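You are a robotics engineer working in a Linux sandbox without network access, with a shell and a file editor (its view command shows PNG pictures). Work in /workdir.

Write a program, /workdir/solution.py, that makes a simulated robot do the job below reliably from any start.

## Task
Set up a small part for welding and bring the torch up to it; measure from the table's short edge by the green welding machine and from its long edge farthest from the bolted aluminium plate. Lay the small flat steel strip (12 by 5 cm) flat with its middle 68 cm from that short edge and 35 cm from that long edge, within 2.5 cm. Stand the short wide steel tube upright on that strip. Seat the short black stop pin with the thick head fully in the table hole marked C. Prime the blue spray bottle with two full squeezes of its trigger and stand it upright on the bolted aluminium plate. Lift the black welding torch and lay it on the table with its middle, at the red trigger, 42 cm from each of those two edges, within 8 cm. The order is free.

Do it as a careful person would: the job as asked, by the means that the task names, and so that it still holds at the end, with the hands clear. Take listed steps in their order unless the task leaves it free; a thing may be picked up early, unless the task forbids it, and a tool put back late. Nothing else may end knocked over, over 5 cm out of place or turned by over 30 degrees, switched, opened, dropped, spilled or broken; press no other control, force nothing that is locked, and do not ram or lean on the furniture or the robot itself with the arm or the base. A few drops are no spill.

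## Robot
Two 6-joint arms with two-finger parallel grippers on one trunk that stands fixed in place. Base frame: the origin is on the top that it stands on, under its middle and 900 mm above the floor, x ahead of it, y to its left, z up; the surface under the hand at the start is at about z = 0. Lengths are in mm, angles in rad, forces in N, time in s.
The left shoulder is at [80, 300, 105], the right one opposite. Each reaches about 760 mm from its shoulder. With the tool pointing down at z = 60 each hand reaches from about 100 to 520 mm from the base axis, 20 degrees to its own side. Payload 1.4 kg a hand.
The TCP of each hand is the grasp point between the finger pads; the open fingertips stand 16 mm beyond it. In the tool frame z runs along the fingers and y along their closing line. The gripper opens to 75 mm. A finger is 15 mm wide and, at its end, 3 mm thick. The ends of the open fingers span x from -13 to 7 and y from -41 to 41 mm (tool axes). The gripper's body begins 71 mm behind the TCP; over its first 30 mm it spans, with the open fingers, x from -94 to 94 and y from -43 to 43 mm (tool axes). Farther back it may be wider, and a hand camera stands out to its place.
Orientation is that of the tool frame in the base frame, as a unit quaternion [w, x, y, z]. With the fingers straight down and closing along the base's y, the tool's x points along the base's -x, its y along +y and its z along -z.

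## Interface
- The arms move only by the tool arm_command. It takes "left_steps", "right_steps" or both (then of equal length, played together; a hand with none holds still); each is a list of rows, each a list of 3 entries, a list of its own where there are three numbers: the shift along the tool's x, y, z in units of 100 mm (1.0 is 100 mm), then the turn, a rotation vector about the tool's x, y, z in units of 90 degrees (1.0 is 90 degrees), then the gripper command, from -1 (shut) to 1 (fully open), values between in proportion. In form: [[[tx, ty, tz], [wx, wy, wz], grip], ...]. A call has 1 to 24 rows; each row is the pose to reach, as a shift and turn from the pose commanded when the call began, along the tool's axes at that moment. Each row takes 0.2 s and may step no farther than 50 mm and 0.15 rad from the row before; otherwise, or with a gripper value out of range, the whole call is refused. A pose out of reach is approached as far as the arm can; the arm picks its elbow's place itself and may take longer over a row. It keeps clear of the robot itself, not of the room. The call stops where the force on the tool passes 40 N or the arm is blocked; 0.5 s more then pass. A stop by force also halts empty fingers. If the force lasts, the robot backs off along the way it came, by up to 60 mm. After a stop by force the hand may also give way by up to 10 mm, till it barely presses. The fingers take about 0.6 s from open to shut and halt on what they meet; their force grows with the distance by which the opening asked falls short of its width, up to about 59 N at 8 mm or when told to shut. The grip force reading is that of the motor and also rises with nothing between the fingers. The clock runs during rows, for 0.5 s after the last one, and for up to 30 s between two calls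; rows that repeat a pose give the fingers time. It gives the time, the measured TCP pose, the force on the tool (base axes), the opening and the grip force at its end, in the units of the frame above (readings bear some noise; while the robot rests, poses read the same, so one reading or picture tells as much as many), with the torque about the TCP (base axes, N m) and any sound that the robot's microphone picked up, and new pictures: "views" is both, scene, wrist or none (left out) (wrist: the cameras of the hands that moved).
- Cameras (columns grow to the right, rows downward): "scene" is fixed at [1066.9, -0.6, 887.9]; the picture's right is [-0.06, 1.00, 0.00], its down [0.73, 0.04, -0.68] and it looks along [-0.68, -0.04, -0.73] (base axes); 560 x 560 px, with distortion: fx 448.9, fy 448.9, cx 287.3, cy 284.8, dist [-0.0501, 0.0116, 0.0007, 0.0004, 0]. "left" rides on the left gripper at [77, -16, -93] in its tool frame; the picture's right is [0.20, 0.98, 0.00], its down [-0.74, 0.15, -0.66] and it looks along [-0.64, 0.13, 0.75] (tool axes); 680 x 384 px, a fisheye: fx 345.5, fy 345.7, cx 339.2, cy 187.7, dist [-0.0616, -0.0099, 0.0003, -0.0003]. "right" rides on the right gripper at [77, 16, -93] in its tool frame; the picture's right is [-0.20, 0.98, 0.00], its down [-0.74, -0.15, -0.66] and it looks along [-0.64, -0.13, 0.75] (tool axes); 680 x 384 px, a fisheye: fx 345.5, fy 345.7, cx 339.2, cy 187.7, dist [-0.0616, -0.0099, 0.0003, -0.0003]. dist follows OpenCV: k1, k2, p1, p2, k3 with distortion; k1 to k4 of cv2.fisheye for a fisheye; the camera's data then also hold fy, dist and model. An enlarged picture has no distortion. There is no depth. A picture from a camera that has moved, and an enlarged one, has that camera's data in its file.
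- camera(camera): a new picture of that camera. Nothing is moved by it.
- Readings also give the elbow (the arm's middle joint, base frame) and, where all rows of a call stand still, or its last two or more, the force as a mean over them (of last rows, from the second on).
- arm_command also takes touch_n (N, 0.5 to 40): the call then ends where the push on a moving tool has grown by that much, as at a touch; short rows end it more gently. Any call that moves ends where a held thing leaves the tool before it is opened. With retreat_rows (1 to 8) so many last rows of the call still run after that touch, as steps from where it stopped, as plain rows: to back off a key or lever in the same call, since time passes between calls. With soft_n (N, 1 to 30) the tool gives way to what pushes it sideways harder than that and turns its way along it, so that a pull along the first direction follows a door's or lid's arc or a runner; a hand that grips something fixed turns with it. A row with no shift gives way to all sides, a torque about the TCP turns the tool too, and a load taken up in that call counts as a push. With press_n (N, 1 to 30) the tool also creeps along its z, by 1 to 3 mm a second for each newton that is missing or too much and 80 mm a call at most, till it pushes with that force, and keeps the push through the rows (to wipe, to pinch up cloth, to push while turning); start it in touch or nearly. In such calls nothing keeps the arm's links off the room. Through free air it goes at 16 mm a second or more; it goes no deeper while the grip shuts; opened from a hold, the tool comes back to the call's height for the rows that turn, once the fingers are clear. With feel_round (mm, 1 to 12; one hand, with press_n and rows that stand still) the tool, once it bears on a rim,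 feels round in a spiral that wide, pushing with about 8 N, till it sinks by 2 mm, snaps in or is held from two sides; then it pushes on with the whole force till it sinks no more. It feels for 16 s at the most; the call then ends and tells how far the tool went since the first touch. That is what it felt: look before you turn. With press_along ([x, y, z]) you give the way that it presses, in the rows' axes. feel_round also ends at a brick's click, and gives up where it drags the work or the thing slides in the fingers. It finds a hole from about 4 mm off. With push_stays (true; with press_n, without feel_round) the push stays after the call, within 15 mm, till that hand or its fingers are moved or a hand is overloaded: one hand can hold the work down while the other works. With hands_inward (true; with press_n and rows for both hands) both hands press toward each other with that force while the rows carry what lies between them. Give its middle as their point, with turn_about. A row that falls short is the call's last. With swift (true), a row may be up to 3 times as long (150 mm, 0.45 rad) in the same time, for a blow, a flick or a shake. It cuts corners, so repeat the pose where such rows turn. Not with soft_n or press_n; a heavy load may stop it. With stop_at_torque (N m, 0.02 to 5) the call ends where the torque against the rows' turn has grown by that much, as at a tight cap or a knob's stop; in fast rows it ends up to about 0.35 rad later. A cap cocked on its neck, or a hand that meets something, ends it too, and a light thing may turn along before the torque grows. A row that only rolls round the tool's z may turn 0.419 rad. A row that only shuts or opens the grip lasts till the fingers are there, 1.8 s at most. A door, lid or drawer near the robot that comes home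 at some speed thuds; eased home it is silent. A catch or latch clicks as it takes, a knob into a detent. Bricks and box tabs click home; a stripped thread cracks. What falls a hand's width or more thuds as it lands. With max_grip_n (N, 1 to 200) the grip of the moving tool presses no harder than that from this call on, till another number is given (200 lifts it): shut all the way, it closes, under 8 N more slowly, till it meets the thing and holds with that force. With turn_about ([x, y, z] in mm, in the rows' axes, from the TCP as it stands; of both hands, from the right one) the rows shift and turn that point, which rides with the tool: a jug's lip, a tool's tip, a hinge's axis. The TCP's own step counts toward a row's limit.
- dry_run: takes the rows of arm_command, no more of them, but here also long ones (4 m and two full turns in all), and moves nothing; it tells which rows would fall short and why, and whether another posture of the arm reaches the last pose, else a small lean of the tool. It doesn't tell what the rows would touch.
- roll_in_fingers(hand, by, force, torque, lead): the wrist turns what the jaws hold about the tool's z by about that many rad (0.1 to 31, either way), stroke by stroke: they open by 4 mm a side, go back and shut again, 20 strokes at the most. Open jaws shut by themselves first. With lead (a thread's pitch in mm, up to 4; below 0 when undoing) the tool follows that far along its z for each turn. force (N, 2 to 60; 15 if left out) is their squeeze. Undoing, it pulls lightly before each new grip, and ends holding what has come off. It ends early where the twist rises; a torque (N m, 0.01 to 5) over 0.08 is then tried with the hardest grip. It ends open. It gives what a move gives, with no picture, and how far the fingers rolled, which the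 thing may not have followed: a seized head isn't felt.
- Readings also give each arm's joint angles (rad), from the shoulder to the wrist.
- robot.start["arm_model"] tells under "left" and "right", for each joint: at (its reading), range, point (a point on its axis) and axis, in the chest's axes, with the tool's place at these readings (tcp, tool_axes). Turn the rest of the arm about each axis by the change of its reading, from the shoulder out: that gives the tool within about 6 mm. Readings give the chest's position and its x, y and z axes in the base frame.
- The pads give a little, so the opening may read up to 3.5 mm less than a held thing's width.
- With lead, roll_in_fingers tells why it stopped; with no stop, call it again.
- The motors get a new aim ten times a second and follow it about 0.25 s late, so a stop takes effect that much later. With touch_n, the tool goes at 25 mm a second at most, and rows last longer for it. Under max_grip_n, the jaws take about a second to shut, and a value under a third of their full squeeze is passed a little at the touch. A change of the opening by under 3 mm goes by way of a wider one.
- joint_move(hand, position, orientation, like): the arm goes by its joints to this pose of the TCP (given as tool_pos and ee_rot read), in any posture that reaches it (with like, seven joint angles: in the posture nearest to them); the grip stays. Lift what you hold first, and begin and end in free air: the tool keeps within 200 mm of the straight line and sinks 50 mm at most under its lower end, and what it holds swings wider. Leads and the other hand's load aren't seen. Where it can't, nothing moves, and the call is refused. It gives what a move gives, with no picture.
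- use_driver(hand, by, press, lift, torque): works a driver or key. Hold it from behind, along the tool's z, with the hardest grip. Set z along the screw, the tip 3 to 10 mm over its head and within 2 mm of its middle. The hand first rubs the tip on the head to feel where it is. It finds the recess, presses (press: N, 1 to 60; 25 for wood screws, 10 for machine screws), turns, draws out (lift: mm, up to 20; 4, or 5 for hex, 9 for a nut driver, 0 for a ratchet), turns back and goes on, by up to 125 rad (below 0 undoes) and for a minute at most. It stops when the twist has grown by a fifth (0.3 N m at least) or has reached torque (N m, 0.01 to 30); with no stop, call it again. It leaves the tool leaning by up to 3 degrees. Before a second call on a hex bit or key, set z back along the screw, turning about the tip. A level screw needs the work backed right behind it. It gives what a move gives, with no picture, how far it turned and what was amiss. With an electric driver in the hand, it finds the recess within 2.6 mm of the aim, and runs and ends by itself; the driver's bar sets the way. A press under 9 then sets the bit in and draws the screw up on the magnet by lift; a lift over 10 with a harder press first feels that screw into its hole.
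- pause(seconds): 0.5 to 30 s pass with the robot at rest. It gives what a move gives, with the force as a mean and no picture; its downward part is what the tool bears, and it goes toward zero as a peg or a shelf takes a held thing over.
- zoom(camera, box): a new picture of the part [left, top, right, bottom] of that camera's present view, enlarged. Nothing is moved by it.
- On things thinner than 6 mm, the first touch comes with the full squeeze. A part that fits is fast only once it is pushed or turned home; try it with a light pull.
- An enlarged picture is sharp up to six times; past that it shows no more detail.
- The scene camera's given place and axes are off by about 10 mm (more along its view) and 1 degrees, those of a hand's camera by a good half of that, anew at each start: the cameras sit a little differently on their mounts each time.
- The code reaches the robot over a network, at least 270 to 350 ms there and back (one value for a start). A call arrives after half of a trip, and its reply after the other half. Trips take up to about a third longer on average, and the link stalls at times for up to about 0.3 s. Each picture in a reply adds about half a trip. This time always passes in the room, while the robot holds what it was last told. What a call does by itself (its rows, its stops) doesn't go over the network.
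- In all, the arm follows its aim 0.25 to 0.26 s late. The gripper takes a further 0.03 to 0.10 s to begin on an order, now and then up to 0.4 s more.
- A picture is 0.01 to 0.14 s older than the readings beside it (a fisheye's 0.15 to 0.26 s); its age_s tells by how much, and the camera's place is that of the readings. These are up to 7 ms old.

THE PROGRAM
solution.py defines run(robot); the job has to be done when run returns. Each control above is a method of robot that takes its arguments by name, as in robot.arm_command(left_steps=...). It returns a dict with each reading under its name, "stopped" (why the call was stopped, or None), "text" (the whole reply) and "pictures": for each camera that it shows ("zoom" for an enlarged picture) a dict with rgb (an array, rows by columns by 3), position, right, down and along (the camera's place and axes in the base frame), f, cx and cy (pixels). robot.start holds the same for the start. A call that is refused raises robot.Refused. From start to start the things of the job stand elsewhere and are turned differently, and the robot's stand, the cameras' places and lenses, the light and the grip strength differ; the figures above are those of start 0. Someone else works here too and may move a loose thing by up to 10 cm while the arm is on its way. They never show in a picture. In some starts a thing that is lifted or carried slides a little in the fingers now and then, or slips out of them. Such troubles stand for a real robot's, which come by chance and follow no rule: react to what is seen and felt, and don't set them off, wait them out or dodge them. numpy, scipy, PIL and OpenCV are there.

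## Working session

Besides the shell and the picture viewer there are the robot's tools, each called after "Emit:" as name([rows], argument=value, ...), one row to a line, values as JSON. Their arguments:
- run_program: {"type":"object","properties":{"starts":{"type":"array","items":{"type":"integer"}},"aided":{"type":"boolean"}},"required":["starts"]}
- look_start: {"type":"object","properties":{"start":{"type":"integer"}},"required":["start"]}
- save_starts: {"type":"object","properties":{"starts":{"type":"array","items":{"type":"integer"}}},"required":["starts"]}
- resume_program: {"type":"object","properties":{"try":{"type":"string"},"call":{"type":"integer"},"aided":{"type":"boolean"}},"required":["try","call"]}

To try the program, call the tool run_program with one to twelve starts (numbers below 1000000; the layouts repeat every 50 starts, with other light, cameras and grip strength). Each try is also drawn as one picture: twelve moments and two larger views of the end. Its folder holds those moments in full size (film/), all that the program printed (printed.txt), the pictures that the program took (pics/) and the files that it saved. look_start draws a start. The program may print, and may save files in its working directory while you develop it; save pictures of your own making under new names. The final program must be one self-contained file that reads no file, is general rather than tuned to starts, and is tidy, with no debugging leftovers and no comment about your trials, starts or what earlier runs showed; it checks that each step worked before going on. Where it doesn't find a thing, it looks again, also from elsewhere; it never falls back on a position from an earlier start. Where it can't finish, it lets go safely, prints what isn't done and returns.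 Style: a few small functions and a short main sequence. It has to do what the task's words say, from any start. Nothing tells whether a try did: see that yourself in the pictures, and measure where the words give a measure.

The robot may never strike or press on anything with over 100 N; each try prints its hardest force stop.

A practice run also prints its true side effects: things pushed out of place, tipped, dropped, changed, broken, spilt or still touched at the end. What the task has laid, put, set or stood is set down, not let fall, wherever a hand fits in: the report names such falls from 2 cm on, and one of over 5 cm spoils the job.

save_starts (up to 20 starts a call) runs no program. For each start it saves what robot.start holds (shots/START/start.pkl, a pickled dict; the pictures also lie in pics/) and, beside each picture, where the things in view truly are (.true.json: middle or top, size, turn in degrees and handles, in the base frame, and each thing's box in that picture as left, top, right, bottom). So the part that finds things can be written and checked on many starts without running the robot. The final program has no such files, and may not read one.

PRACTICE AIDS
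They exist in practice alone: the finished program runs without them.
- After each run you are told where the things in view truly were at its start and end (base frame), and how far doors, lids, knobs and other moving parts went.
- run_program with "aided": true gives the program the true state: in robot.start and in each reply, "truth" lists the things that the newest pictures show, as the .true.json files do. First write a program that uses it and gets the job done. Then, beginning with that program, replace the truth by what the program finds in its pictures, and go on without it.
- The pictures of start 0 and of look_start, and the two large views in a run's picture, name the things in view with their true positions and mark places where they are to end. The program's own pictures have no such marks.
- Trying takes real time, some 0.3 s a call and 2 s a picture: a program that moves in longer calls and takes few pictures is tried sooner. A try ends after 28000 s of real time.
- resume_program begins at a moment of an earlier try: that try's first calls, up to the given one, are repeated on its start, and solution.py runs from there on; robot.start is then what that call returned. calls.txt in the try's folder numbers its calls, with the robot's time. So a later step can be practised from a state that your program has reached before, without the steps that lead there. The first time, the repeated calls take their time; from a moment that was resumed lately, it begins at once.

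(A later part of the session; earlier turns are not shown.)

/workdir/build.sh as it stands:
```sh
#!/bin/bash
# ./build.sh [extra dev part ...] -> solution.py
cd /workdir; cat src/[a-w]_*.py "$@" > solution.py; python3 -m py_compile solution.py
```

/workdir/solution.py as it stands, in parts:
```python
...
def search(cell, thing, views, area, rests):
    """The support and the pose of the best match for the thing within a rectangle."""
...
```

```bash
cd /workdir && ./build.sh && wc -l solution.py && python - <<'EOF'
import ast,re
src=open('solution.py').read(); t=ast.parse(src)
names=[n.id for n in ast.walk(t) if isinstance(n,ast.Name) and isinstance(n.ctx,ast.Load)]+[n.attr for n in ast.walk(t) if isinstance(n,ast.Attribute) and isinstance(n.ctx,ast.Load)]
defs=[n.name for n in ast.walk(t) if isinstance(n,(ast.FunctionDef,ast.ClassDef))]
for n in t.body:
    if isinstance(n,ast.Assign): defs+=[x.id for tg in n.targets for x in ast.walk(tg) if isinstance(x,ast.Name)]
    if isinstance(n,(ast.Import,ast.ImportFrom)): defs+=[a.asname or a.name for a in n.names]
print('unused',[d for d in defs if d not in names and not d.startswith('__')])
print('attrs set but unused',{n.attr for n in ast.walk(t) if isinstance(n,ast.Attribute) and isinstance(n.ctx,ast.Store)}-set(names))
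print('longest line',max(map(len,src.splitlines())), 'long functions',[(n.name,n.end_lineno-n.lineno) for n in ast.walk(t) if isinstance(n,ast.FunctionDef) and n.end_lineno-n.lineno>24])
print([l for l in src.splitlines() if re.search(r'truth|open\(|pickle|imwrite|debug|trial|start \d',l)])
EOF
grep -n "print(" solution.py; cat src/c_kin.py src/d_things.py
```

```text
1702 solution.py
unused ['run', 'FINGERTIP']
attrs set but unused set()
longest line 136 long functions [('make_things', 54), ('likely_places', 26), ('margins', 25), ('route', 30)]
['        def misses(trial):', '            moved = nudged(pivot, trial @ free) @ hold', '                                   for view, (points, edges, normals, weights, _) in zip(views, traces)] + [trial])', '        def misses(trial):', '            lens.pose = nudged(told, trial)', '            return np.r_[(((lens.project(points) - pixels) * normals).sum(1) - offsets) * (strengths > 0.06), trial / spread]']
1690:            print("Looking again:", trouble)
1698:        print("Nothing is done:", trouble)
1702:        print("Done:" if is_done(cell, step) else "NOT done:", step.words)


# ---------------------------------------------------------------- the robot's build

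FOOT, FOOT_PLATE = np.array([(60, 300, 0), (45, 110, 10)])
LINKS = np.array([(20, 0, 105), (0, 0, 264), (-60, 0, 245), (0, 0, 74), (0, 0, 0), (43.5, 0, 166.5)])
JOINT_AXES = np.eye(3)[[2, 1, 1, 1, 0, 2]]
JOINT_LOW = np.array([-2.5, -1.53, 0.04, -1.535, -1.535, -2.055])
JOINT_HIGH = np.array([2.5, 2.05, 3.05, 1.535, 1.535, 2.055])
WIDE_OPEN, FINGERTIP = 75.0, 16.0
# One finger as its camera sees it, with y counted outward from the pad.
FINGER_OUTLINE = np.array([(7, 18, -40), (7, 11.5, -25), (7, 6.3, -10), (7, 4.8, 0), (7, 3.3, 8), (7, 2.2, 13.5),
                           (4.5, 2.6, 16), (-3.5, 0.5, 16), (-8, 0, 8), (-15, 0, 0), (-22.1, 0, -10), (-30.2, 0, -22)])
# Slices of one finger: z, the x of its slanted edge, its thickness.
FINGER_SLICES = [(14.5, -6, 3), (8, -12, 3.6), (0, -19, 5), (-10, -28, 7), (-22, -40, 12), (-36, -58, 18), (-52, -97, 27)]


def links(joints):
    """Poses of the arm's links from its foot out, for one or many sets of joint angles; the last is the tool's."""
    spins = turn(JOINT_AXES * np.asarray(joints)[..., None])
    frames = pose((spins @ LINKS[..., None])[..., 0], spins)
    for k in range(1, 6):
        frames[..., k, :, :] = frames[..., k - 1, :, :] @ frames[..., k, :, :]
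    return frames


def joints_for(tool):
    """Joint angles that reach a tool pose (given from the arm's foot) with the elbow up."""
    x, y, z = np.moveaxis(carry(tool, -LINKS[5]), -1, 0)
    swing = np.arctan2(y, x)
    axes = turn(-swing[..., None] * JOINT_AXES[0]) @ tool[..., :3, :3]
    pitch = np.arctan2(axes[..., 0, 2], axes[..., 2, 2]) % (2 * np.pi)
    bend = -np.arcsin(np.clip(axes[..., 1, 2], -1, 1))
    roll = np.arctan2(axes[..., 1, 0], axes[..., 1, 1])
    out = np.hypot(x, y) - LINKS[0, 0] - LINKS[3, 2] * np.sin(pitch)
    up = z - LINKS[0, 2] - LINKS[3, 2] * np.cos(pitch)
    upper, fore = length(LINKS[1:3])
    cosine = np.clip((out ** 2 + up ** 2 - upper ** 2 - fore ** 2) / (2 * upper * fore), -1, 1)
    fold = np.arccos(cosine)
    shoulder = np.arctan2(out, up) - np.arctan2(fore * np.sin(fold), upper + fore * cosine)
    elbow = fold - np.arctan2(LINKS[2, 0], LINKS[2, 2])
    return np.stack([swing, shoulder, elbow, pitch - shoulder - elbow, bend, roll], -1)


def joint_room(joints, give=0.0):
    """How far (as mm at the hand) the joints are from their ends and the arm from being stretched; the wrist may give."""
    ends = np.minimum(joints - JOINT_LOW, JOINT_HIGH + give * np.eye(6)[3] - joints).min(-1)
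    return np.minimum(140 * ends, 512 - 516 * np.cos((joints[..., 2] - 0.24) / 2))


def gravity_torques(frames):
    """Rough torques (N m) about the joints that bear the weight of the hand."""
    middle, torques = carry(frames[..., 5, :, :], (-43, 0, -110)), np.zeros(frames.shape[:-2])
    for k in range(1, 5):
        moment = np.cross(middle - frames[..., k - 1, :3, 3], (0, 0, -0.00981))
        torques[..., k] = (moment * (frames[..., k, :3, :3] @ JOINT_AXES[k])).sum(-1)
    return torques


def tools_at(places, headings, leans):
    """Tool poses of all these kinds: fingers down and closing across the heading, then leaned to point along it."""
    return np.array([pose(place, turn((0, 0, heading)) @ turn((0, np.pi - lean, 0)))
                     for place, heading, lean in product(places, headings, leans)])


def fingers(opening, margin):
    """The ends and the roots of the two fingers and their rail, as convex sets of points in the tool frame."""
    rings = np.array([[(x, opening / 2 + y, z + margin) for x in (edge - margin, 7 + margin) for y in (-margin, thick + margin)]
                      for z, edge, thick in FINGER_SLICES])
    pieces = [rings[:5].reshape(-1, 3), rings[4:].reshape(-1, 3)]
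    return pieces + [piece * (1, -1, 1) for piece in pieces] + [np.array(list(product((-99, 6), range(-70, 71, 20), (-75, -68))))]


def hand_balls(side, opening):
    """Balls (x, y, z, radius) in the tool frame that fill the fingers, the gripper and its camera."""
    balls = [(78, -16 * side, -94, 22), (45, -10 * side, -104, 14), (15, -5 * side, -112, 14)]
    balls += [(-43.5, 0, z, 33) for z in (-105, -135, -165)] + [(-84, 0, -95, 18)]
    balls += [(x, y, -74, 15) for x in (-82, -57, -31, -6) for y in (-33, -11, 11, 33)]
    for (z, edge, thick), sign in product(FINGER_SLICES, (-1, 1)):
        xs = np.linspace(edge + thick / 2, 7 - thick / 2, 2 + int((7 - edge - thick) / max(thick, 8)))
        balls += [(x, sign * (opening + thick) / 2, z, thick / 2) for x in xs]
    return np.array(balls, float)


def arm_balls(frames):
    """Balls that fill the wrist and the forearm, for one or many postures."""
    wrist = carry(frames[..., 3, :, :], [(-70, 0, 0), (-45, 0, 25), (0, 0, -74)])
    forearm = carry(frames[..., 2, :, :], [(0, 0, -60), (0, 0, -120), (0, 0, -180)])
    return np.concatenate([wrist, forearm], -2), np.array([40, 34, 44, 34, 34, 34])


def to_segment(points, start, end):
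    along = (end - start)[..., None, :]
    points = points - start[..., None, :]
    share = np.clip((points * along).sum(-1) / (along ** 2).sum(-1), 0, 1)
    return length(points - share[..., None] * along)


# ---------------------------------------------------------------- the things

# Weights on log R, G, B that make a thing stand out from the table.
DARK, BLUE, NAVY, STEEL = np.float32([(-0.33, -0.33, -0.33), (-1, 0.2, 0.8), (-1.2, 0, 0.6), (-1.6, -0.3, 1.6)])
RED, ORANGE, GREEN, ANY = np.float32([(1, -1, 0), (1, 0, -1), (-0.6, 1.3, -0.7), (0, 0, 0)])


def lathe(*rings, power=2.0):
    """Points of a body of rings, each (z, radius) or (z, half length, half width)."""
    ring = circle(1, 28)
    ring = np.sign(ring) * np.abs(ring) ** (2 / power)
    return np.concatenate([at_height(ring * radii, z) for z, *radii in rings])


def slab(profile, width):
    """Points of a prism across y with this (x, z) profile."""
    return np.array([(x, y, z) for x, z in profile for y in (-width / 2, width / 2)], float)


def block(x0, x1, width, z0, z1):
    return slab(product((x0, x1), (z0, z1)), width)


def laid(points, z, x=0.0, y=0.0, yaw=0.0):
    """Points of a body along z, laid along x at this height."""
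    return carry(upright(x, y, z, yaw) @ pose(axes=turn((0, np.pi / 2, 0))), points)


# Tool poses on a thing, its width there, the opening to come with, a penalty, and a turn that shutting takes out.
Grip = namedtuple("Grip", "tools width opening cost skew", defaults=[np.eye(4)])
ALL_ROUND, ALONG, ACROSS = np.arange(24) * np.pi / 12, (0, np.pi), (np.pi / 2, -np.pi / 2)


class Thing:
    """A body of convex parts and flat marks, each with its colour cue; the ways to grip it; where it is believed to be."""

    def __init__(self, name, parts, probes=(), grips=(), period=2 * np.pi, lying=(), marks=(), extras=()):
        self.name, self.parts, self.marks, self.probes, self.grips = name, parts, marks, probes, grips
        self.period, self.rests = period, [np.eye(4), *lying]
        self.solids = [points for points, _ in parts] + list(extras)
        self.points = np.concatenate(self.solids)
        self.faces = [np.unique(ConvexHull(points).equations.round(4), axis=0) for points in self.solids]
        self.middle = (self.points.min(0) + self.points.max(0)) / 2
        self.radius = length(self.points - self.middle).max()
        self.skin = skin_of(self.solids)
        self.flat = np.ptp(self.points[:, 2]) < 15
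        self.pose, self.left_at, self.tried = None, None, Counter()

    def distance(self, points, frame=None):
        """Distance of points from the body; a lower bound where it is large."""
        local = carry(inv(self.pose if frame is None else frame), points.reshape(-1, 3))
        result = length(local - np.clip(local, self.points.min(0), self.points.max(0)))
        near = result < 70
        result[near] = np.min([(local[near] @ f[:, :3].T + f[:, 3]).max(1) for f in self.faces], 0)
        return result.reshape(points.shape[:-1])

    def place(self):
        return carry(self.pose, self.middle)

    def top(self):
        return carry(self.pose, self.points)[:, 2].max()

    def bottom(self, frame):
        return carry(frame, self.points)[:, 2].min()

    def stands(self):
        return self.pose is not None and self.pose[2, 2] > 0.9

    def bodies(self):
        return [carry(self.pose, points) for points in self.solids]


def skin_of(parts, apart=18):
    """Points spread evenly over the hulls of these sets of points."""
    shares = np.array([(a, b, 8 - a - b) for a in range(9) for b in range(9 - a)]) / 8
    points = np.concatenate([(shares @ part[ConvexHull(part).simplices]).reshape(-1, 3) for part in parts])
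    points = points[np.argsort(-length(points - points.mean(0)))]
    return points[np.unique(np.floor(points / apart), axis=0, return_index=True)[1]]


def make_things():
    on_side = turn((0, np.pi / 2, 0))
    steep, slanted = (0, 0.2, -0.2), (0.5, -0.5, -0.65, -0.75, -0.85, 0.8, 1.05)
    flanking = (1.3, 1.57, 1.85, -1.3, -1.57, -1.85)
    strip = Thing(
        "strip", [(block(-59.7, 59.7, 49.4, 5.4, 6), STEEL)],
        [(STEEL, list(product((-50, -25, 0, 25, 50), (-16, 0, 16), (5,))))],
        [Grip(tools_at([(x, 0, 17)], ALONG, [0]), 50, opening, abs(x) / 4 + (70 - opening) / 2)
         for x in (0, -22, 22) for opening in (70, 61)], np.pi, extras=[block(-60, 60, 50, 0, 6)])
    tube = Thing(
        "tube", [(lathe((0, 18.6), (30, 18.6)), ANY)], [(DARK, lathe((30, 12.5))[::2], lathe((30, 17.3))[::2])],
        [Grip(tools_at([(0, 0, 23)], ALL_ROUND, steep), 38, 64, 0),
         Grip(backed(tools_at([(0, 0, 24)], ALL_ROUND, slanted), 10), 38, 58, 8),
         *(Grip(backed(tools_at([(0, 0, 15)], ALONG, flanking), 7), 38, opening, 0) for opening in (62, 50))],
        0, [pose((-15, 0, 19), on_side)],
        [(lathe((z, radius)), cue) for z in (0, 30) for radius, cue in ((16.2, DARK), (18.8, -DARK))])
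    pin = Thing(
        "pin", [(lathe((22, 11.5), (23, 12.1), (63.8, 12.1), (64.7, 11.2)), DARK), (lathe((0, 5.2), (2, 7.2), (22, 7.2)), ANY)],
        [(DARK, np.r_[lathe((30, 7), (55, 7))[::7], [(0, 0, 10), (0, 0, 20), (0, 0, 40)]])],
        [Grip(tools_at([(0, 0, 52)], ALL_ROUND, [0]), 24.6, 56, 0),
         Grip(backed(tools_at([(0, 0, 52)], ALL_ROUND, steep + slanted), 7), 24.6, 48, 8),
         *(Grip(backed(tools_at([(0, 0, 35), (0, 0, 50)], ALONG, flanking), back), 24.6, opening, back / 4)
           for back, opening in ((6, 52), (6, 37), (13, 44)))],
        0, [pose((-40, 0, 12.3), on_side)], [(lathe((64.7, 11.2)), DARK)])
    bottle = Thing("bottle", [
        (lathe((0, 38, 23), (5, 41, 26), (72, 41, 26), (88, 38.5, 24.5), (100, 33, 21.5), power=2.3), NAVY),
        (lathe((100, 33, 21.5), (120, 22, 16.5), (135, 15, 14), power=2.2), NAVY),
        (lathe((135, 13.7), (194, 13.3)), NAVY),
        (lathe((164, 16.3), (183, 16.3)), NAVY),
        (slab([(-32, 211), (-25, 221), (42, 224.5), (44, 205), (10, 194), (-16, 192.5)], 23), ANY),
        (slab([(-38, 185), (-32, 211), (-16, 192.5), (-32, 182)], 23), ANY),
        (block(44, 58, 16, 208, 223), NAVY),
        (slab([(31, 201), (40, 203), (47, 176), (40, 178)], 14), NAVY),
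        (slab([(47, 176), (40, 178), (38, 157), (44, 157)], 14), NAVY)],
        [(BLUE, [(x, 0, 85) for x in (-32, -16, 0, 16, 32)] + [(0, 0, z) for z in (10, 110, 130, 150, 175)]
          + [(-32, 0, 10), (32, 0, 10), (51, 0, 215), (42, 0, 165), (41, 0, 185)])],
        [Grip(tools_at([(-3, 0, 208)], ALONG, (0.75, 0.9, 1.05, 1.2, 1.35)), 23, 75, 30 * skew ** 2, upright(0, 0, 0, skew))
         for skew in np.arange(-5, 6) * 0.14]
        + [Grip(backed(tools_at([(0, 0, 144)], np.add.outer(ACROSS, (-0.2, 0, 0.2)).ravel(), (1.38, 1.5)), 4), 30.5, 48, 2)],
        lying=[pose((-70, 0, 26), on_side @ turn((0, 0, s * np.pi / 2))) for s in (-1, 1)])
    torch = Thing("torch", [
        (laid(lathe((-46, 17.8), (8, 17.8), (84, 17.2), (95, 13)), 17), DARK),
        (laid(lathe((-111, 12), (-46, 13.3)), 17), DARK),
        (np.array([(x, y, z) for x, y in ((33, -14), (33, -26), (82, -21), (82, -14)) for z in (11, 23)], float), RED),
        (laid(lathe((-1, 11), (30, 11), (52, 8)), 17, 201, -33, -0.785), ORANGE)],
        [(DARK, [(x, 0, 20) for x in range(-90, 91, 30)]), (RED, [(45, -22, 20), (70, -19, 20)]),
         (ORANGE, [(210, -42, 20), (227, -59, 20)])],
        [Grip(tools_at([(8, 0, 20)], [np.pi], [0]), 33, 70, 0), Grip(tools_at([(-10, 0, 20)], ALONG, [0]), 33, 70, 6)],
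        extras=[laid(lathe((94, 8), (175, 8)), 17)])
    pendant = Thing(
        "pendant", [(block(-60, 60, 150, 0, 60), DARK)],
        [(GREEN, [(10, y, 66) for y in (-24, -12, 0, 12, 24)]), (RED, [(42, -54, 80), (42, -54, 88)])],
        extras=[block(-60, 60, 150, 60, 70), lathe((60, 9), (84, 9)) + (2, 61, 0), lathe((60, 17), (92, 17)) + (42, -54, 0)])
    plate = Thing("plate", [(block(-135, 135, 260, 0, 13), ANY)], period=np.pi / 2)
    return {thing.name: thing for thing in (strip, tube, pin, bottle, torch, pendant, plate)}
```

```bash
cd /workdir && cat src/h_plan.py
```

```text
# ---------------------------------------------------------------- planning

BACK, NEAR, LIFT, HOVER, ROOM = 66.0, 38.0, 40.0, 30.0, 20.0
WRIST_GIVE = 0.3


def margins(cell, hand, tools, opening, spared=(), under_way=False):
    """How far (mm) the arm keeps from things, from the robot and from the joints' ends at each pose.

    Under way, its load and the table count too.
    """
    room, tools = joint_room(hand.joints_at(tools), WRIST_GIVE), hand.eased(tools)
    joints = hand.joints_at(tools)
    frames, room = hand.true_links(joints, hand.errors), np.where(joints[..., 3] < JOINT_HIGH[3], room, -ROOM)
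    balls = hand_balls(hand.side, opening)
    if hand.load and under_way:
        balls = np.r_[balls, np.pad(carry(hand.hold, hand.load.skin), ((0, 0), (0, 1)))]
    own, (arm, arm_radii) = carry(tools, balls[:, :3]), arm_balls(frames)
    centres, radii = np.concatenate([own, arm], -2), np.r_[balls[:, 3], arm_radii]
    gaps = [thing.distance(centres) for thing in cell.placed(*spared) + [cell.no_go]]
    gaps.append(to_segment(centres, cell.origin, cell.origin + (0, 0, 900)) - 45)
    heights = (centres[..., 2] - radii).min(-1)
    limits = [(np.min(gaps, 0) - radii).min(-1), room,
              heights - 15 if under_way else np.where(heights > -0.5, ROOM, heights)]
    shoulder, elbow = frames[..., 0, :3, 3], frames[..., 1, :3, 3]
    for start, end in ((shoulder, elbow), (shoulder, at_height(shoulder, 0))):
        limits.append((to_segment(own, start, end) - balls[:, 3]).min(-1) - 40)
    limits.append((length(np.maximum(abs(own - hand.foot) - FOOT_PLATE, 0)) - balls[:, 3]).min(-1) - 15)
    others, other_radii = cell.other(hand).balls()
    big, others, other_radii = radii > 14, others[other_radii > 14], other_radii[other_radii > 14]
    apart = length(centres[..., big, None, :] - others) - radii[big, None] - other_radii
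    return np.min(limits + [apart.min((-1, -2)) - 30], 0)


def way_through(start, stops):
    """Poses close together along straight legs."""
    legs = zip([start, *stops], stops)
    return np.concatenate([between(a, b, np.linspace(0, 1, 2 + int(extent(a, b) / 18))) for a, b in legs])


def extent(start, end):
    """How far the parts of a hand move between two poses."""
    change = gap(start, end)
    return length(change[..., :3]) + 120 * length(change[..., 3:])


def route(cell, hand, goal):
    """Stops on a short way to the goal that keeps clear of everything."""
    start, random = hand.tool(), cell.random
    tilt = 0 if hand.load else 0.35

    def clear(tools):
        return margins(cell, hand, tools, hand.opening, under_way=True)

    def stops_near(share):
        changes = random.normal(size=(250, 6)) * (60, 60, 45, tilt, tilt, 0.5) * random.uniform(0.2, 2, (250, 1))
        stops = nudged(between(start, goal, [share]), changes + (0, 0, 25, 0, 0, 0))
        return stops[clear(stops) > ROOM]

    def ways():
        yield [goal]
        detours = [[stop, goal] for stop in stops_near(0.5)]
        detours += [[one, two, goal] for one, two in zip(stops_near(0.1), stops_near(0.9))]
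        yield from sorted(detours, key=lambda way: extent(np.array([start, *way[:-1]]), np.array(way)).sum())

    best, ends = (-np.inf, None), clear(np.array([start, goal]))
    for _ in range(4):
        for way in ways():
            tools = way_through(start, way)
            needed = np.minimum(ends[0] + extent(start, tools) / 6, ends[1] + extent(tools, goal) / 6).clip(None, ROOM + 1) - 1
            margin = clear(tools)
            if (margin >= needed).all():
                return way
            best = max(best, ((margin - np.minimum(needed, 6)).min(), way), key=first)
        if best[0] >= 0:
            return best[1]
    raise Failed(f"no free way for the {hand.name} hand")


def leave_corner(cell, hand):
    """A hand that stands right beside the other tools first moves straight inward."""
    (centres, radii), inward = hand.balls(), pose((0, -60 * hand.side, 0)) @ hand.tool()
    if (cell.no_go.distance(centres) < radii).any() and margins(cell, hand, inward[None], hand.opening)[0] > 0:
        hand.move(inward, 15)


def travel(cell, hand, goal):
    leave_corner(cell, hand)
    for stop in route(cell, hand, goal):
        if hand.move(stop, 25 if hand.load else 40):
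            raise Failed(f"the {hand.name} hand was stopped on its way")


def vantage(cell, hand, lookout, stray):
    """A pose with room for the hand near the lookout, another one each time; None if there is none."""
    spreads = np.linspace(stray, 2.5, 60)[:, None] * (20, 20, 8, 0, 0, 0.2)
    tools = nudged(lookout, cell.random.normal(size=spreads.shape) * spreads)
    return next(iter(tools[margins(cell, hand, tools, hand.opening, under_way=True) > 12]), None)


def visit(cell, hand, lookout, stray=0.3):
    """Go to a lookout; tells whether there was room."""
    tool = vantage(cell, hand, lookout, stray)
    if tool is not None:
        travel(cell, hand, tool)
    return tool is not None


def rest(cell, *hands):
    for hand in hands or cell.hands:
        hand.resting = hand.resting or visit(cell, hand, hand.lookouts[-1])


def worth(cell, hand, tools, opening, spared=(), room=ROOM):
    """How good these poses are to come up to, work in and rise from: roomy, with the joints far from their ends."""
    balls, slack = hand_balls(hand.side, opening), joint_room(hand.joints_at(tools))
    usable = (slack > 7) & ((carry(tools, balls[:, :3])[..., 2] - balls[:, 3]).min(-1) > -0.5)
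    margin, tools = np.zeros(len(tools)), tools[usable]
    if len(tools):
        near = [margins(cell, hand, backed(tools, back), opening, spared) for back in np.linspace(0, BACK, 4)]
        margin[usable] = np.min(near + [joint_room(hand.joints_at(raised(tools, LIFT)), WRIST_GIVE)], 0)
    margin = np.minimum(margin, np.minimum(room, ROOM))
    return np.where(margin > 3, margin + np.minimum(slack - 70, 0) / 10, -np.inf)


def room_at(cell, thing, ends):
    """How far the thing would be from the others, but for those that it rests on, in each of these poses."""
    points = carry(ends, thing.skin)
    others = [other for other in cell.placed(thing) if other.top() > points[..., 2].min() + 1]
    return np.min([other.distance(points).min(-1) for other in others] + [np.full(len(ends), 999)], 0)


def end_worths(cell, hand, thing, tool, opening, ends, room):
    """How well each of the ends, with this room round it, suits a hand that holds the thing with this tool pose on it."""
    return worth(cell, hand, ends @ tool, opening, (thing,), room - 4) - extent(thing.pose @ tool, ends @ tool) / 100


def choose_grip(cell, thing, ends):
    """The hand, the grip and the tool pose on the thing with the most room for moving it to one of the ends, or None."""
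    options, best, room = [], (-np.inf, None), room_at(cell, thing, ends)
    for hand, grip in product(cell.hands, thing.grips):
        picks = thing.pose @ grip.skew @ grip.tools
        merit = worth(cell, hand, picks, grip.opening) - extent(hand.tool(), picks) / 100
        merit -= grip.cost + 3 * thing.tried[hand, grip.opening]
        options += [(merit[k], hand, grip, grip.tools[k]) for k in np.nonzero(np.isfinite(merit))[0]]
    for merit, hand, grip, tool in sorted(options, key=first, reverse=True):
        if merit + ROOM > best[0]:
            total = merit + end_worths(cell, hand, thing, tool, grip.opening, ends, room).max()
            pick = thing.pose @ grip.skew @ tool
            if total > best[0] and hand.reaches(np.array([backed(pick, back) for back in (BACK, NEAR, -3)])):
                best = total, (hand, grip, tool)
    return best[1]
```

```bash
cd /workdir && grep -n "FINGERTIP" src/*.py *.py | grep -v "^solution" ; grep -n "trial\|amounts" src/e_see.py; cat src/e_see.py | sed -n 1,200p
```

```text
src/c_kin.py:10:WIDE_OPEN, FINGERTIP = 75.0, 16.0
91:    hold, amounts = inv(pivot) @ frame, np.zeros(len(free))
95:        def misses(trial):
96:            moved = nudged(pivot, trial @ free) @ hold
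98:                                   for view, (points, edges, normals, weights, _) in zip(views, traces)] + [trial])
100:        amounts = least_squares(misses, amounts, loss="cauchy", f_scale=reach / 2, max_nfev=12).x
101:        frame = nudged(pivot, amounts @ free) @ hold
199:        def misses(trial):
200:            lens.pose = nudged(told, trial)
201:            return np.r_[(((lens.project(points) - pixels) * normals).sum(1) - offsets) * (strengths > 0.06), trial / spread]


# ---------------------------------------------------------------- finding things in pictures

# Nudges, each as large as is likely, of a thing that may tilt or roll, and of one that is flat on the table.
TILTING = np.diag([15, 15, 3, 0.1, 0.1, 0.15])
ON_TABLE = TILTING[[0, 1, 5]]


def seen_from(eye, points):
    """A flat projection that suits these points, and the indices of their outline in it."""
    ahead = unit(points.mean(0) - eye)
    across = unit(np.cross(ahead, (0.31, 0.57, 0.76)))
    basis = np.c_[across, np.cross(ahead, across)]

    def flatten(others):
        return 100 * (others - eye) @ basis / np.maximum((others - eye) @ ahead, 1)[:, None]

    return flatten, ConvexHull(flatten(points)).vertices


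def outline(view, thing, frame):
    """Points on the thing's outline and marks (its own axes), the way the line runs there, and their colour cues."""
    eye = carry(inv(frame), view.pose[:3, 3])
    marks = [(points, cue) for points, cue in thing.marks
             if unit(eye - points.mean(0)) @ unit(points.mean(0) - thing.middle) > 0.2]
    shapes = [(points, cue, *seen_from(eye, points)) for points, cue in thing.parts + marks]
    found, solid = [], len(thing.parts)
    for k, (points, cue, _, order) in enumerate(shapes):
        sides = np.roll(points[order], -1, 0) - points[order]
        ends = np.cumsum(length(sides))
        steps = np.arange(1.0, ends[-1], np.clip(ends[-1] / 70, 2, 5))
        side = np.searchsorted(ends, steps)
        spots = points[order][side] + sides[side] - unit(sides[side]) * (ends[side] - steps)[:, None]
        shown = carry(frame, spots)[:, 2] > -3
        for others, _, flatten, corners in shapes[:k] + shapes[k + 1:solid] if k < solid else ():
            polygon = flatten(others[corners]).astype(np.float32)
            shown &= np.array([cv2.pointPolygonTest(polygon, spot, True) < -0.3 for spot in flatten(spots).tolist()])
        found.append(np.c_[spots, unit(sides[side]), np.tile(cue, (len(spots), 1))][shown])
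    return np.split(np.concatenate(found), 3, axis=1)


def edge_normals(view, points, ways):
    """Pixels of outline points and the outward normals there."""
    pixels = view.project(points)
    along = unit(view.project(points + 0.1 * ways) - pixels)
    return pixels, np.c_[along[:, 1], -along[:, 0]]


def contrast(steps, cues):
    """The size of steps in colour, each by its cue."""
    return np.where(cues.any(-1), (steps * cues).sum(-1), length(steps) * 0.58)


def nearest_edges(image, pixels, normals, cues, reach):
    """For each outline pixel: how far out the best edge lies, and its strength (NaN where it is hidden)."""
    steps = np.linspace(-reach, reach, 2 * int(2 * reach) + 1)
    spots = pixels[:, None] + normals[:, None] * steps[:, None]
    strength = contrast(sample(image, spots - normals[:, None]) - sample(image, spots + normals[:, None]), cues[:, None])
    weighted = np.nan_to_num(strength) * np.exp(-0.5 * (steps / reach) ** 2)
    best = np.clip(weighted.argmax(1), 1, len(steps) - 2)
    rows = np.arange(len(best))
    before, peak, after = (np.nan_to_num(strength[rows, best + k]) for k in (-1, 0, 1))
    fraction = np.clip(0.5 * (before - after) / np.minimum(before + after - 2 * peak, -1e-6), -1, 1)
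    return steps[best] + fraction * (steps[1] - steps[0]), np.where(np.isnan(strength).any(1), np.nan, peak)


def trace(view, thing, frame, reach):
    """The outline's points with the edges found within reach (mm) of them: pixels, normals, weights, and how they fit."""
    points, ways, cues = outline(view, thing, frame)
    placed = carry(frame, points)
    pixels, normals = edge_normals(view, placed, ways @ frame[:3, :3].T)
    scale = view.scale(carry(frame, thing.middle))
    span = max(reach * scale, 2)
    offsets, strengths = nearest_edges(view.log, pixels, normals, cues, span)
    shown = np.isfinite(strengths) & view.shows(pixels + span * normals, placed) & view.shows(pixels - span * normals, placed)
    weights = np.clip((strengths - 0.03) / 0.12, 0, 1)
    fits = weights * np.exp(-0.5 * offsets ** 2 / (0.5 + (1.15 * scale) ** 2))
    return [column[shown] for column in (points, pixels + normals * offsets[:, None], normals, weights, fits)]


def fit_outline(thing, frame, views, free=None, pivot=None, reaches=(8, 5, 3, 2)):
    """Move the frame until the thing's outline lies on edges in the views.

    It moves as it can on the table, or by the free nudges of a pivot that it hangs on.
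    """
    if free is None:
        standing, lying = (ON_TABLE, TILTING) if thing.period else (ON_TABLE[:2], ON_TABLE)
        free = standing if frame[2, 2] > 0.9 else lying
    pivot = frame if pivot is None else pivot
    hold, amounts = inv(pivot) @ frame, np.zeros(len(free))
    for reach in reaches:
        traces = [trace(view, thing, frame, reach) for view in views]

        def misses(trial):
            moved = nudged(pivot, trial @ free) @ hold
            return np.concatenate([np.nan_to_num(((view.project(carry(moved, points)) - edges) * normals).sum(1)) * weights
                                   for view, (points, edges, normals, weights, _) in zip(views, traces)] + [trial])

        amounts = least_squares(misses, amounts, loss="cauchy", f_scale=reach / 2, max_nfev=12).x
        frame = nudged(pivot, amounts @ free) @ hold
    return frame


def support(thing, frame, views):
    """The share of the thing's visible outline that lies on an edge of its colour."""
    fits = np.concatenate([trace(view, thing, frame, 3)[-1] for view in views])
    return fits.sum() / (len(fits) + 8)


def slid(thing, frame, views):
    """The frame shifted on the table to the few spots nearby where the thing's outline has the most contrast."""
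    shifts = at_height(2.0 * (np.moveaxis(np.indices((27, 27)), 0, -1) - 13), 0)
    score = np.zeros((27, 27))
    for view in views:
        points, ways, cues = (column[::2] for column in outline(view, thing, frame))
        placed = carry(frame, points)
        across = edge_normals(view, placed, ways @ frame[:3, :3].T)[1] * 1.5 * view.scale(carry(frame, thing.middle))
        placed = placed + shifts[..., None, :]
        pixels = view.project(placed)
        strength = contrast(sample(view.log, pixels - across) - sample(view.log, pixels + across), cues)
        score += np.nansum((np.clip(strength / 0.2, 0, 1) - 0.3) * view.shows(pixels, placed), -1)
    peaks = score == ndimage.maximum_filter(score, 7)
    return list(pose(shifts[peaks][np.argsort(-score[peaks])[:3]]) @ frame)


def likely_places(thing, views, low, high, rests, count):
    """Poses within a rectangle of the table at which the thing's colours show in the views."""
    step = 4.0 if thing.radius > 30 else 2.0
    border = int((thing.radius + 70) / step)
    layers = {}

    def shifted(view, cue, point):
        key = id(view), tuple(cue), round(point[2] / 5)
        if key not in layers:
            image = np.clip(view.log @ cue - view.table_colour @ cue, -0.4, 1.5)
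            layers[key] = view.top_view(image, low - border * step, high + border * step, step, 5 * key[2])
        i, j = np.clip(np.round(point[:2] / step).astype(int), 1 - border, border - 1)
        return layers[key][border + i:i - border, border + j:j - border]

    found = []
    for rest in rests:
        period = thing.period if rest[2, 2] > 0.9 else 2 * np.pi
        for yaw in np.arange(0, max(period, 0.1), np.pi / 18 if thing.radius > 50 else np.pi / 9):
            frame = upright(0, 0, 0, yaw) @ rest
            score = np.mean([probe_score(shifted, views, frame, *probe) for probe in thing.probes], 0)
            for cell in peaks_of(score, 0.05, 7):
                found.append((score[tuple(cell.round().astype(int))], upright(*(low + cell * step)) @ frame))
    chosen = []
    for _, frame in sorted(found, key=lambda entry: -entry[0]):
        if len(chosen) < count and all(differs(thing, frame, other) > 14 for other in chosen):
            chosen.append(frame)
    return chosen


def probe_score(shifted, views, frame, cue, points, around=None):
    """Map of how much more the colour cue shows at these points than at others; if none are named, round about them."""
    points = carry(frame, points)
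    if around is None:
        around = at_height(points[(points[:, :2] @ circle(1, 12).T).argmax(0), :2] + circle(20, 12), 0)
    else:
        around = carry(frame, around)
    inside, outside = (np.array([[shifted(view, cue, point) for point in group] for view in views]) for group in (points, around))
    level = np.sort(np.nan_to_num(outside, nan=0.1), 1)[:, [int(0.6 * len(around))]]
    return np.nansum(inside - level, (0, 1)) / np.maximum(np.isfinite(inside).sum((0, 1)), 0.7 * len(points) * np.sqrt(len(views)))


def differs(thing, one, other):
    """How far (mm) the thing's surface lies apart in two poses."""
    return thing.distance(carry(one, thing.points), other).max()


def finger_outline(opening):
    """Points along the outlines of both fingers, and the way that the outline runs there."""
    sides = np.diff(FINGER_OUTLINE, axis=0)
    points = (FINGER_OUTLINE[:-1, None] + sides[:, None] * np.linspace(0.1, 0.9, 4)[:, None]).reshape(-1, 3)
    points, ways = points + (0, opening / 2, 0), unit(np.repeat(sides, 4, 0))
    return np.r_[points, points * (1, -1, 1)], np.r_[-ways, ways * (1, -1, 1)]


def fit_mount(views, told):
    """The camera's true pose on the hand, from the outlines of the open fingers in its pictures."""
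    lens = copy(views[0])
    image = np.mean([view.log for view in views], 0)
    points, ways = finger_outline(WIDE_OPEN - 0.9)
    lens.pose = told
    _, normals = edge_normals(lens, points, ways)
    shifts = np.array(list(product(np.arange(-24, 24.1, 1.5), repeat=3)))
    pixels = lens.project(points[::3] - shifts[:, None])
    grey = image.mean(2)
    darker = sample(grey, pixels + 3 * normals[::3]) - sample(grey, pixels - 3 * normals[::3])
    change = np.r_[shifts[np.clip(np.nan_to_num(darker), -0.3, 0.4).sum(1).argmax()], 0, 0, 0]
    spread = np.array([7, 7, 7, 0.006, 0.006, 0.006])
    for reach in (5, 3, 2, 2):
        lens.pose = nudged(told, change)
        pixels, normals = edge_normals(lens, points, ways)
        offsets, strengths = nearest_edges(image, pixels, normals, np.tile(DARK, (len(points), 1)), reach)

        def misses(trial):
            lens.pose = nudged(told, trial)
```

```bash
cd /workdir && sed -i 's/\btrial\b/guess/g' src/e_see.py && sed -i 's/^WIDE_OPEN, FINGERTIP = 75.0, 16.0/WIDE_OPEN = 75.0/' src/c_kin.py && grep -n "guess" src/e_see.py && ./build.sh && python -c "
import solution" && cp solution.py old/solution_final_v1.py
```

```text
95:        def misses(guess):
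96:            moved = nudged(pivot, guess @ free) @ hold
98:                                   for view, (points, edges, normals, weights, _) in zip(views, traces)] + [guess])
199:        def misses(guess):
200:            lens.pose = nudged(told, guess)
201:            return np.r_[(((lens.project(points) - pixels) * normals).sum(1) - offsets) * (strengths > 0.06), guess / spread]
```

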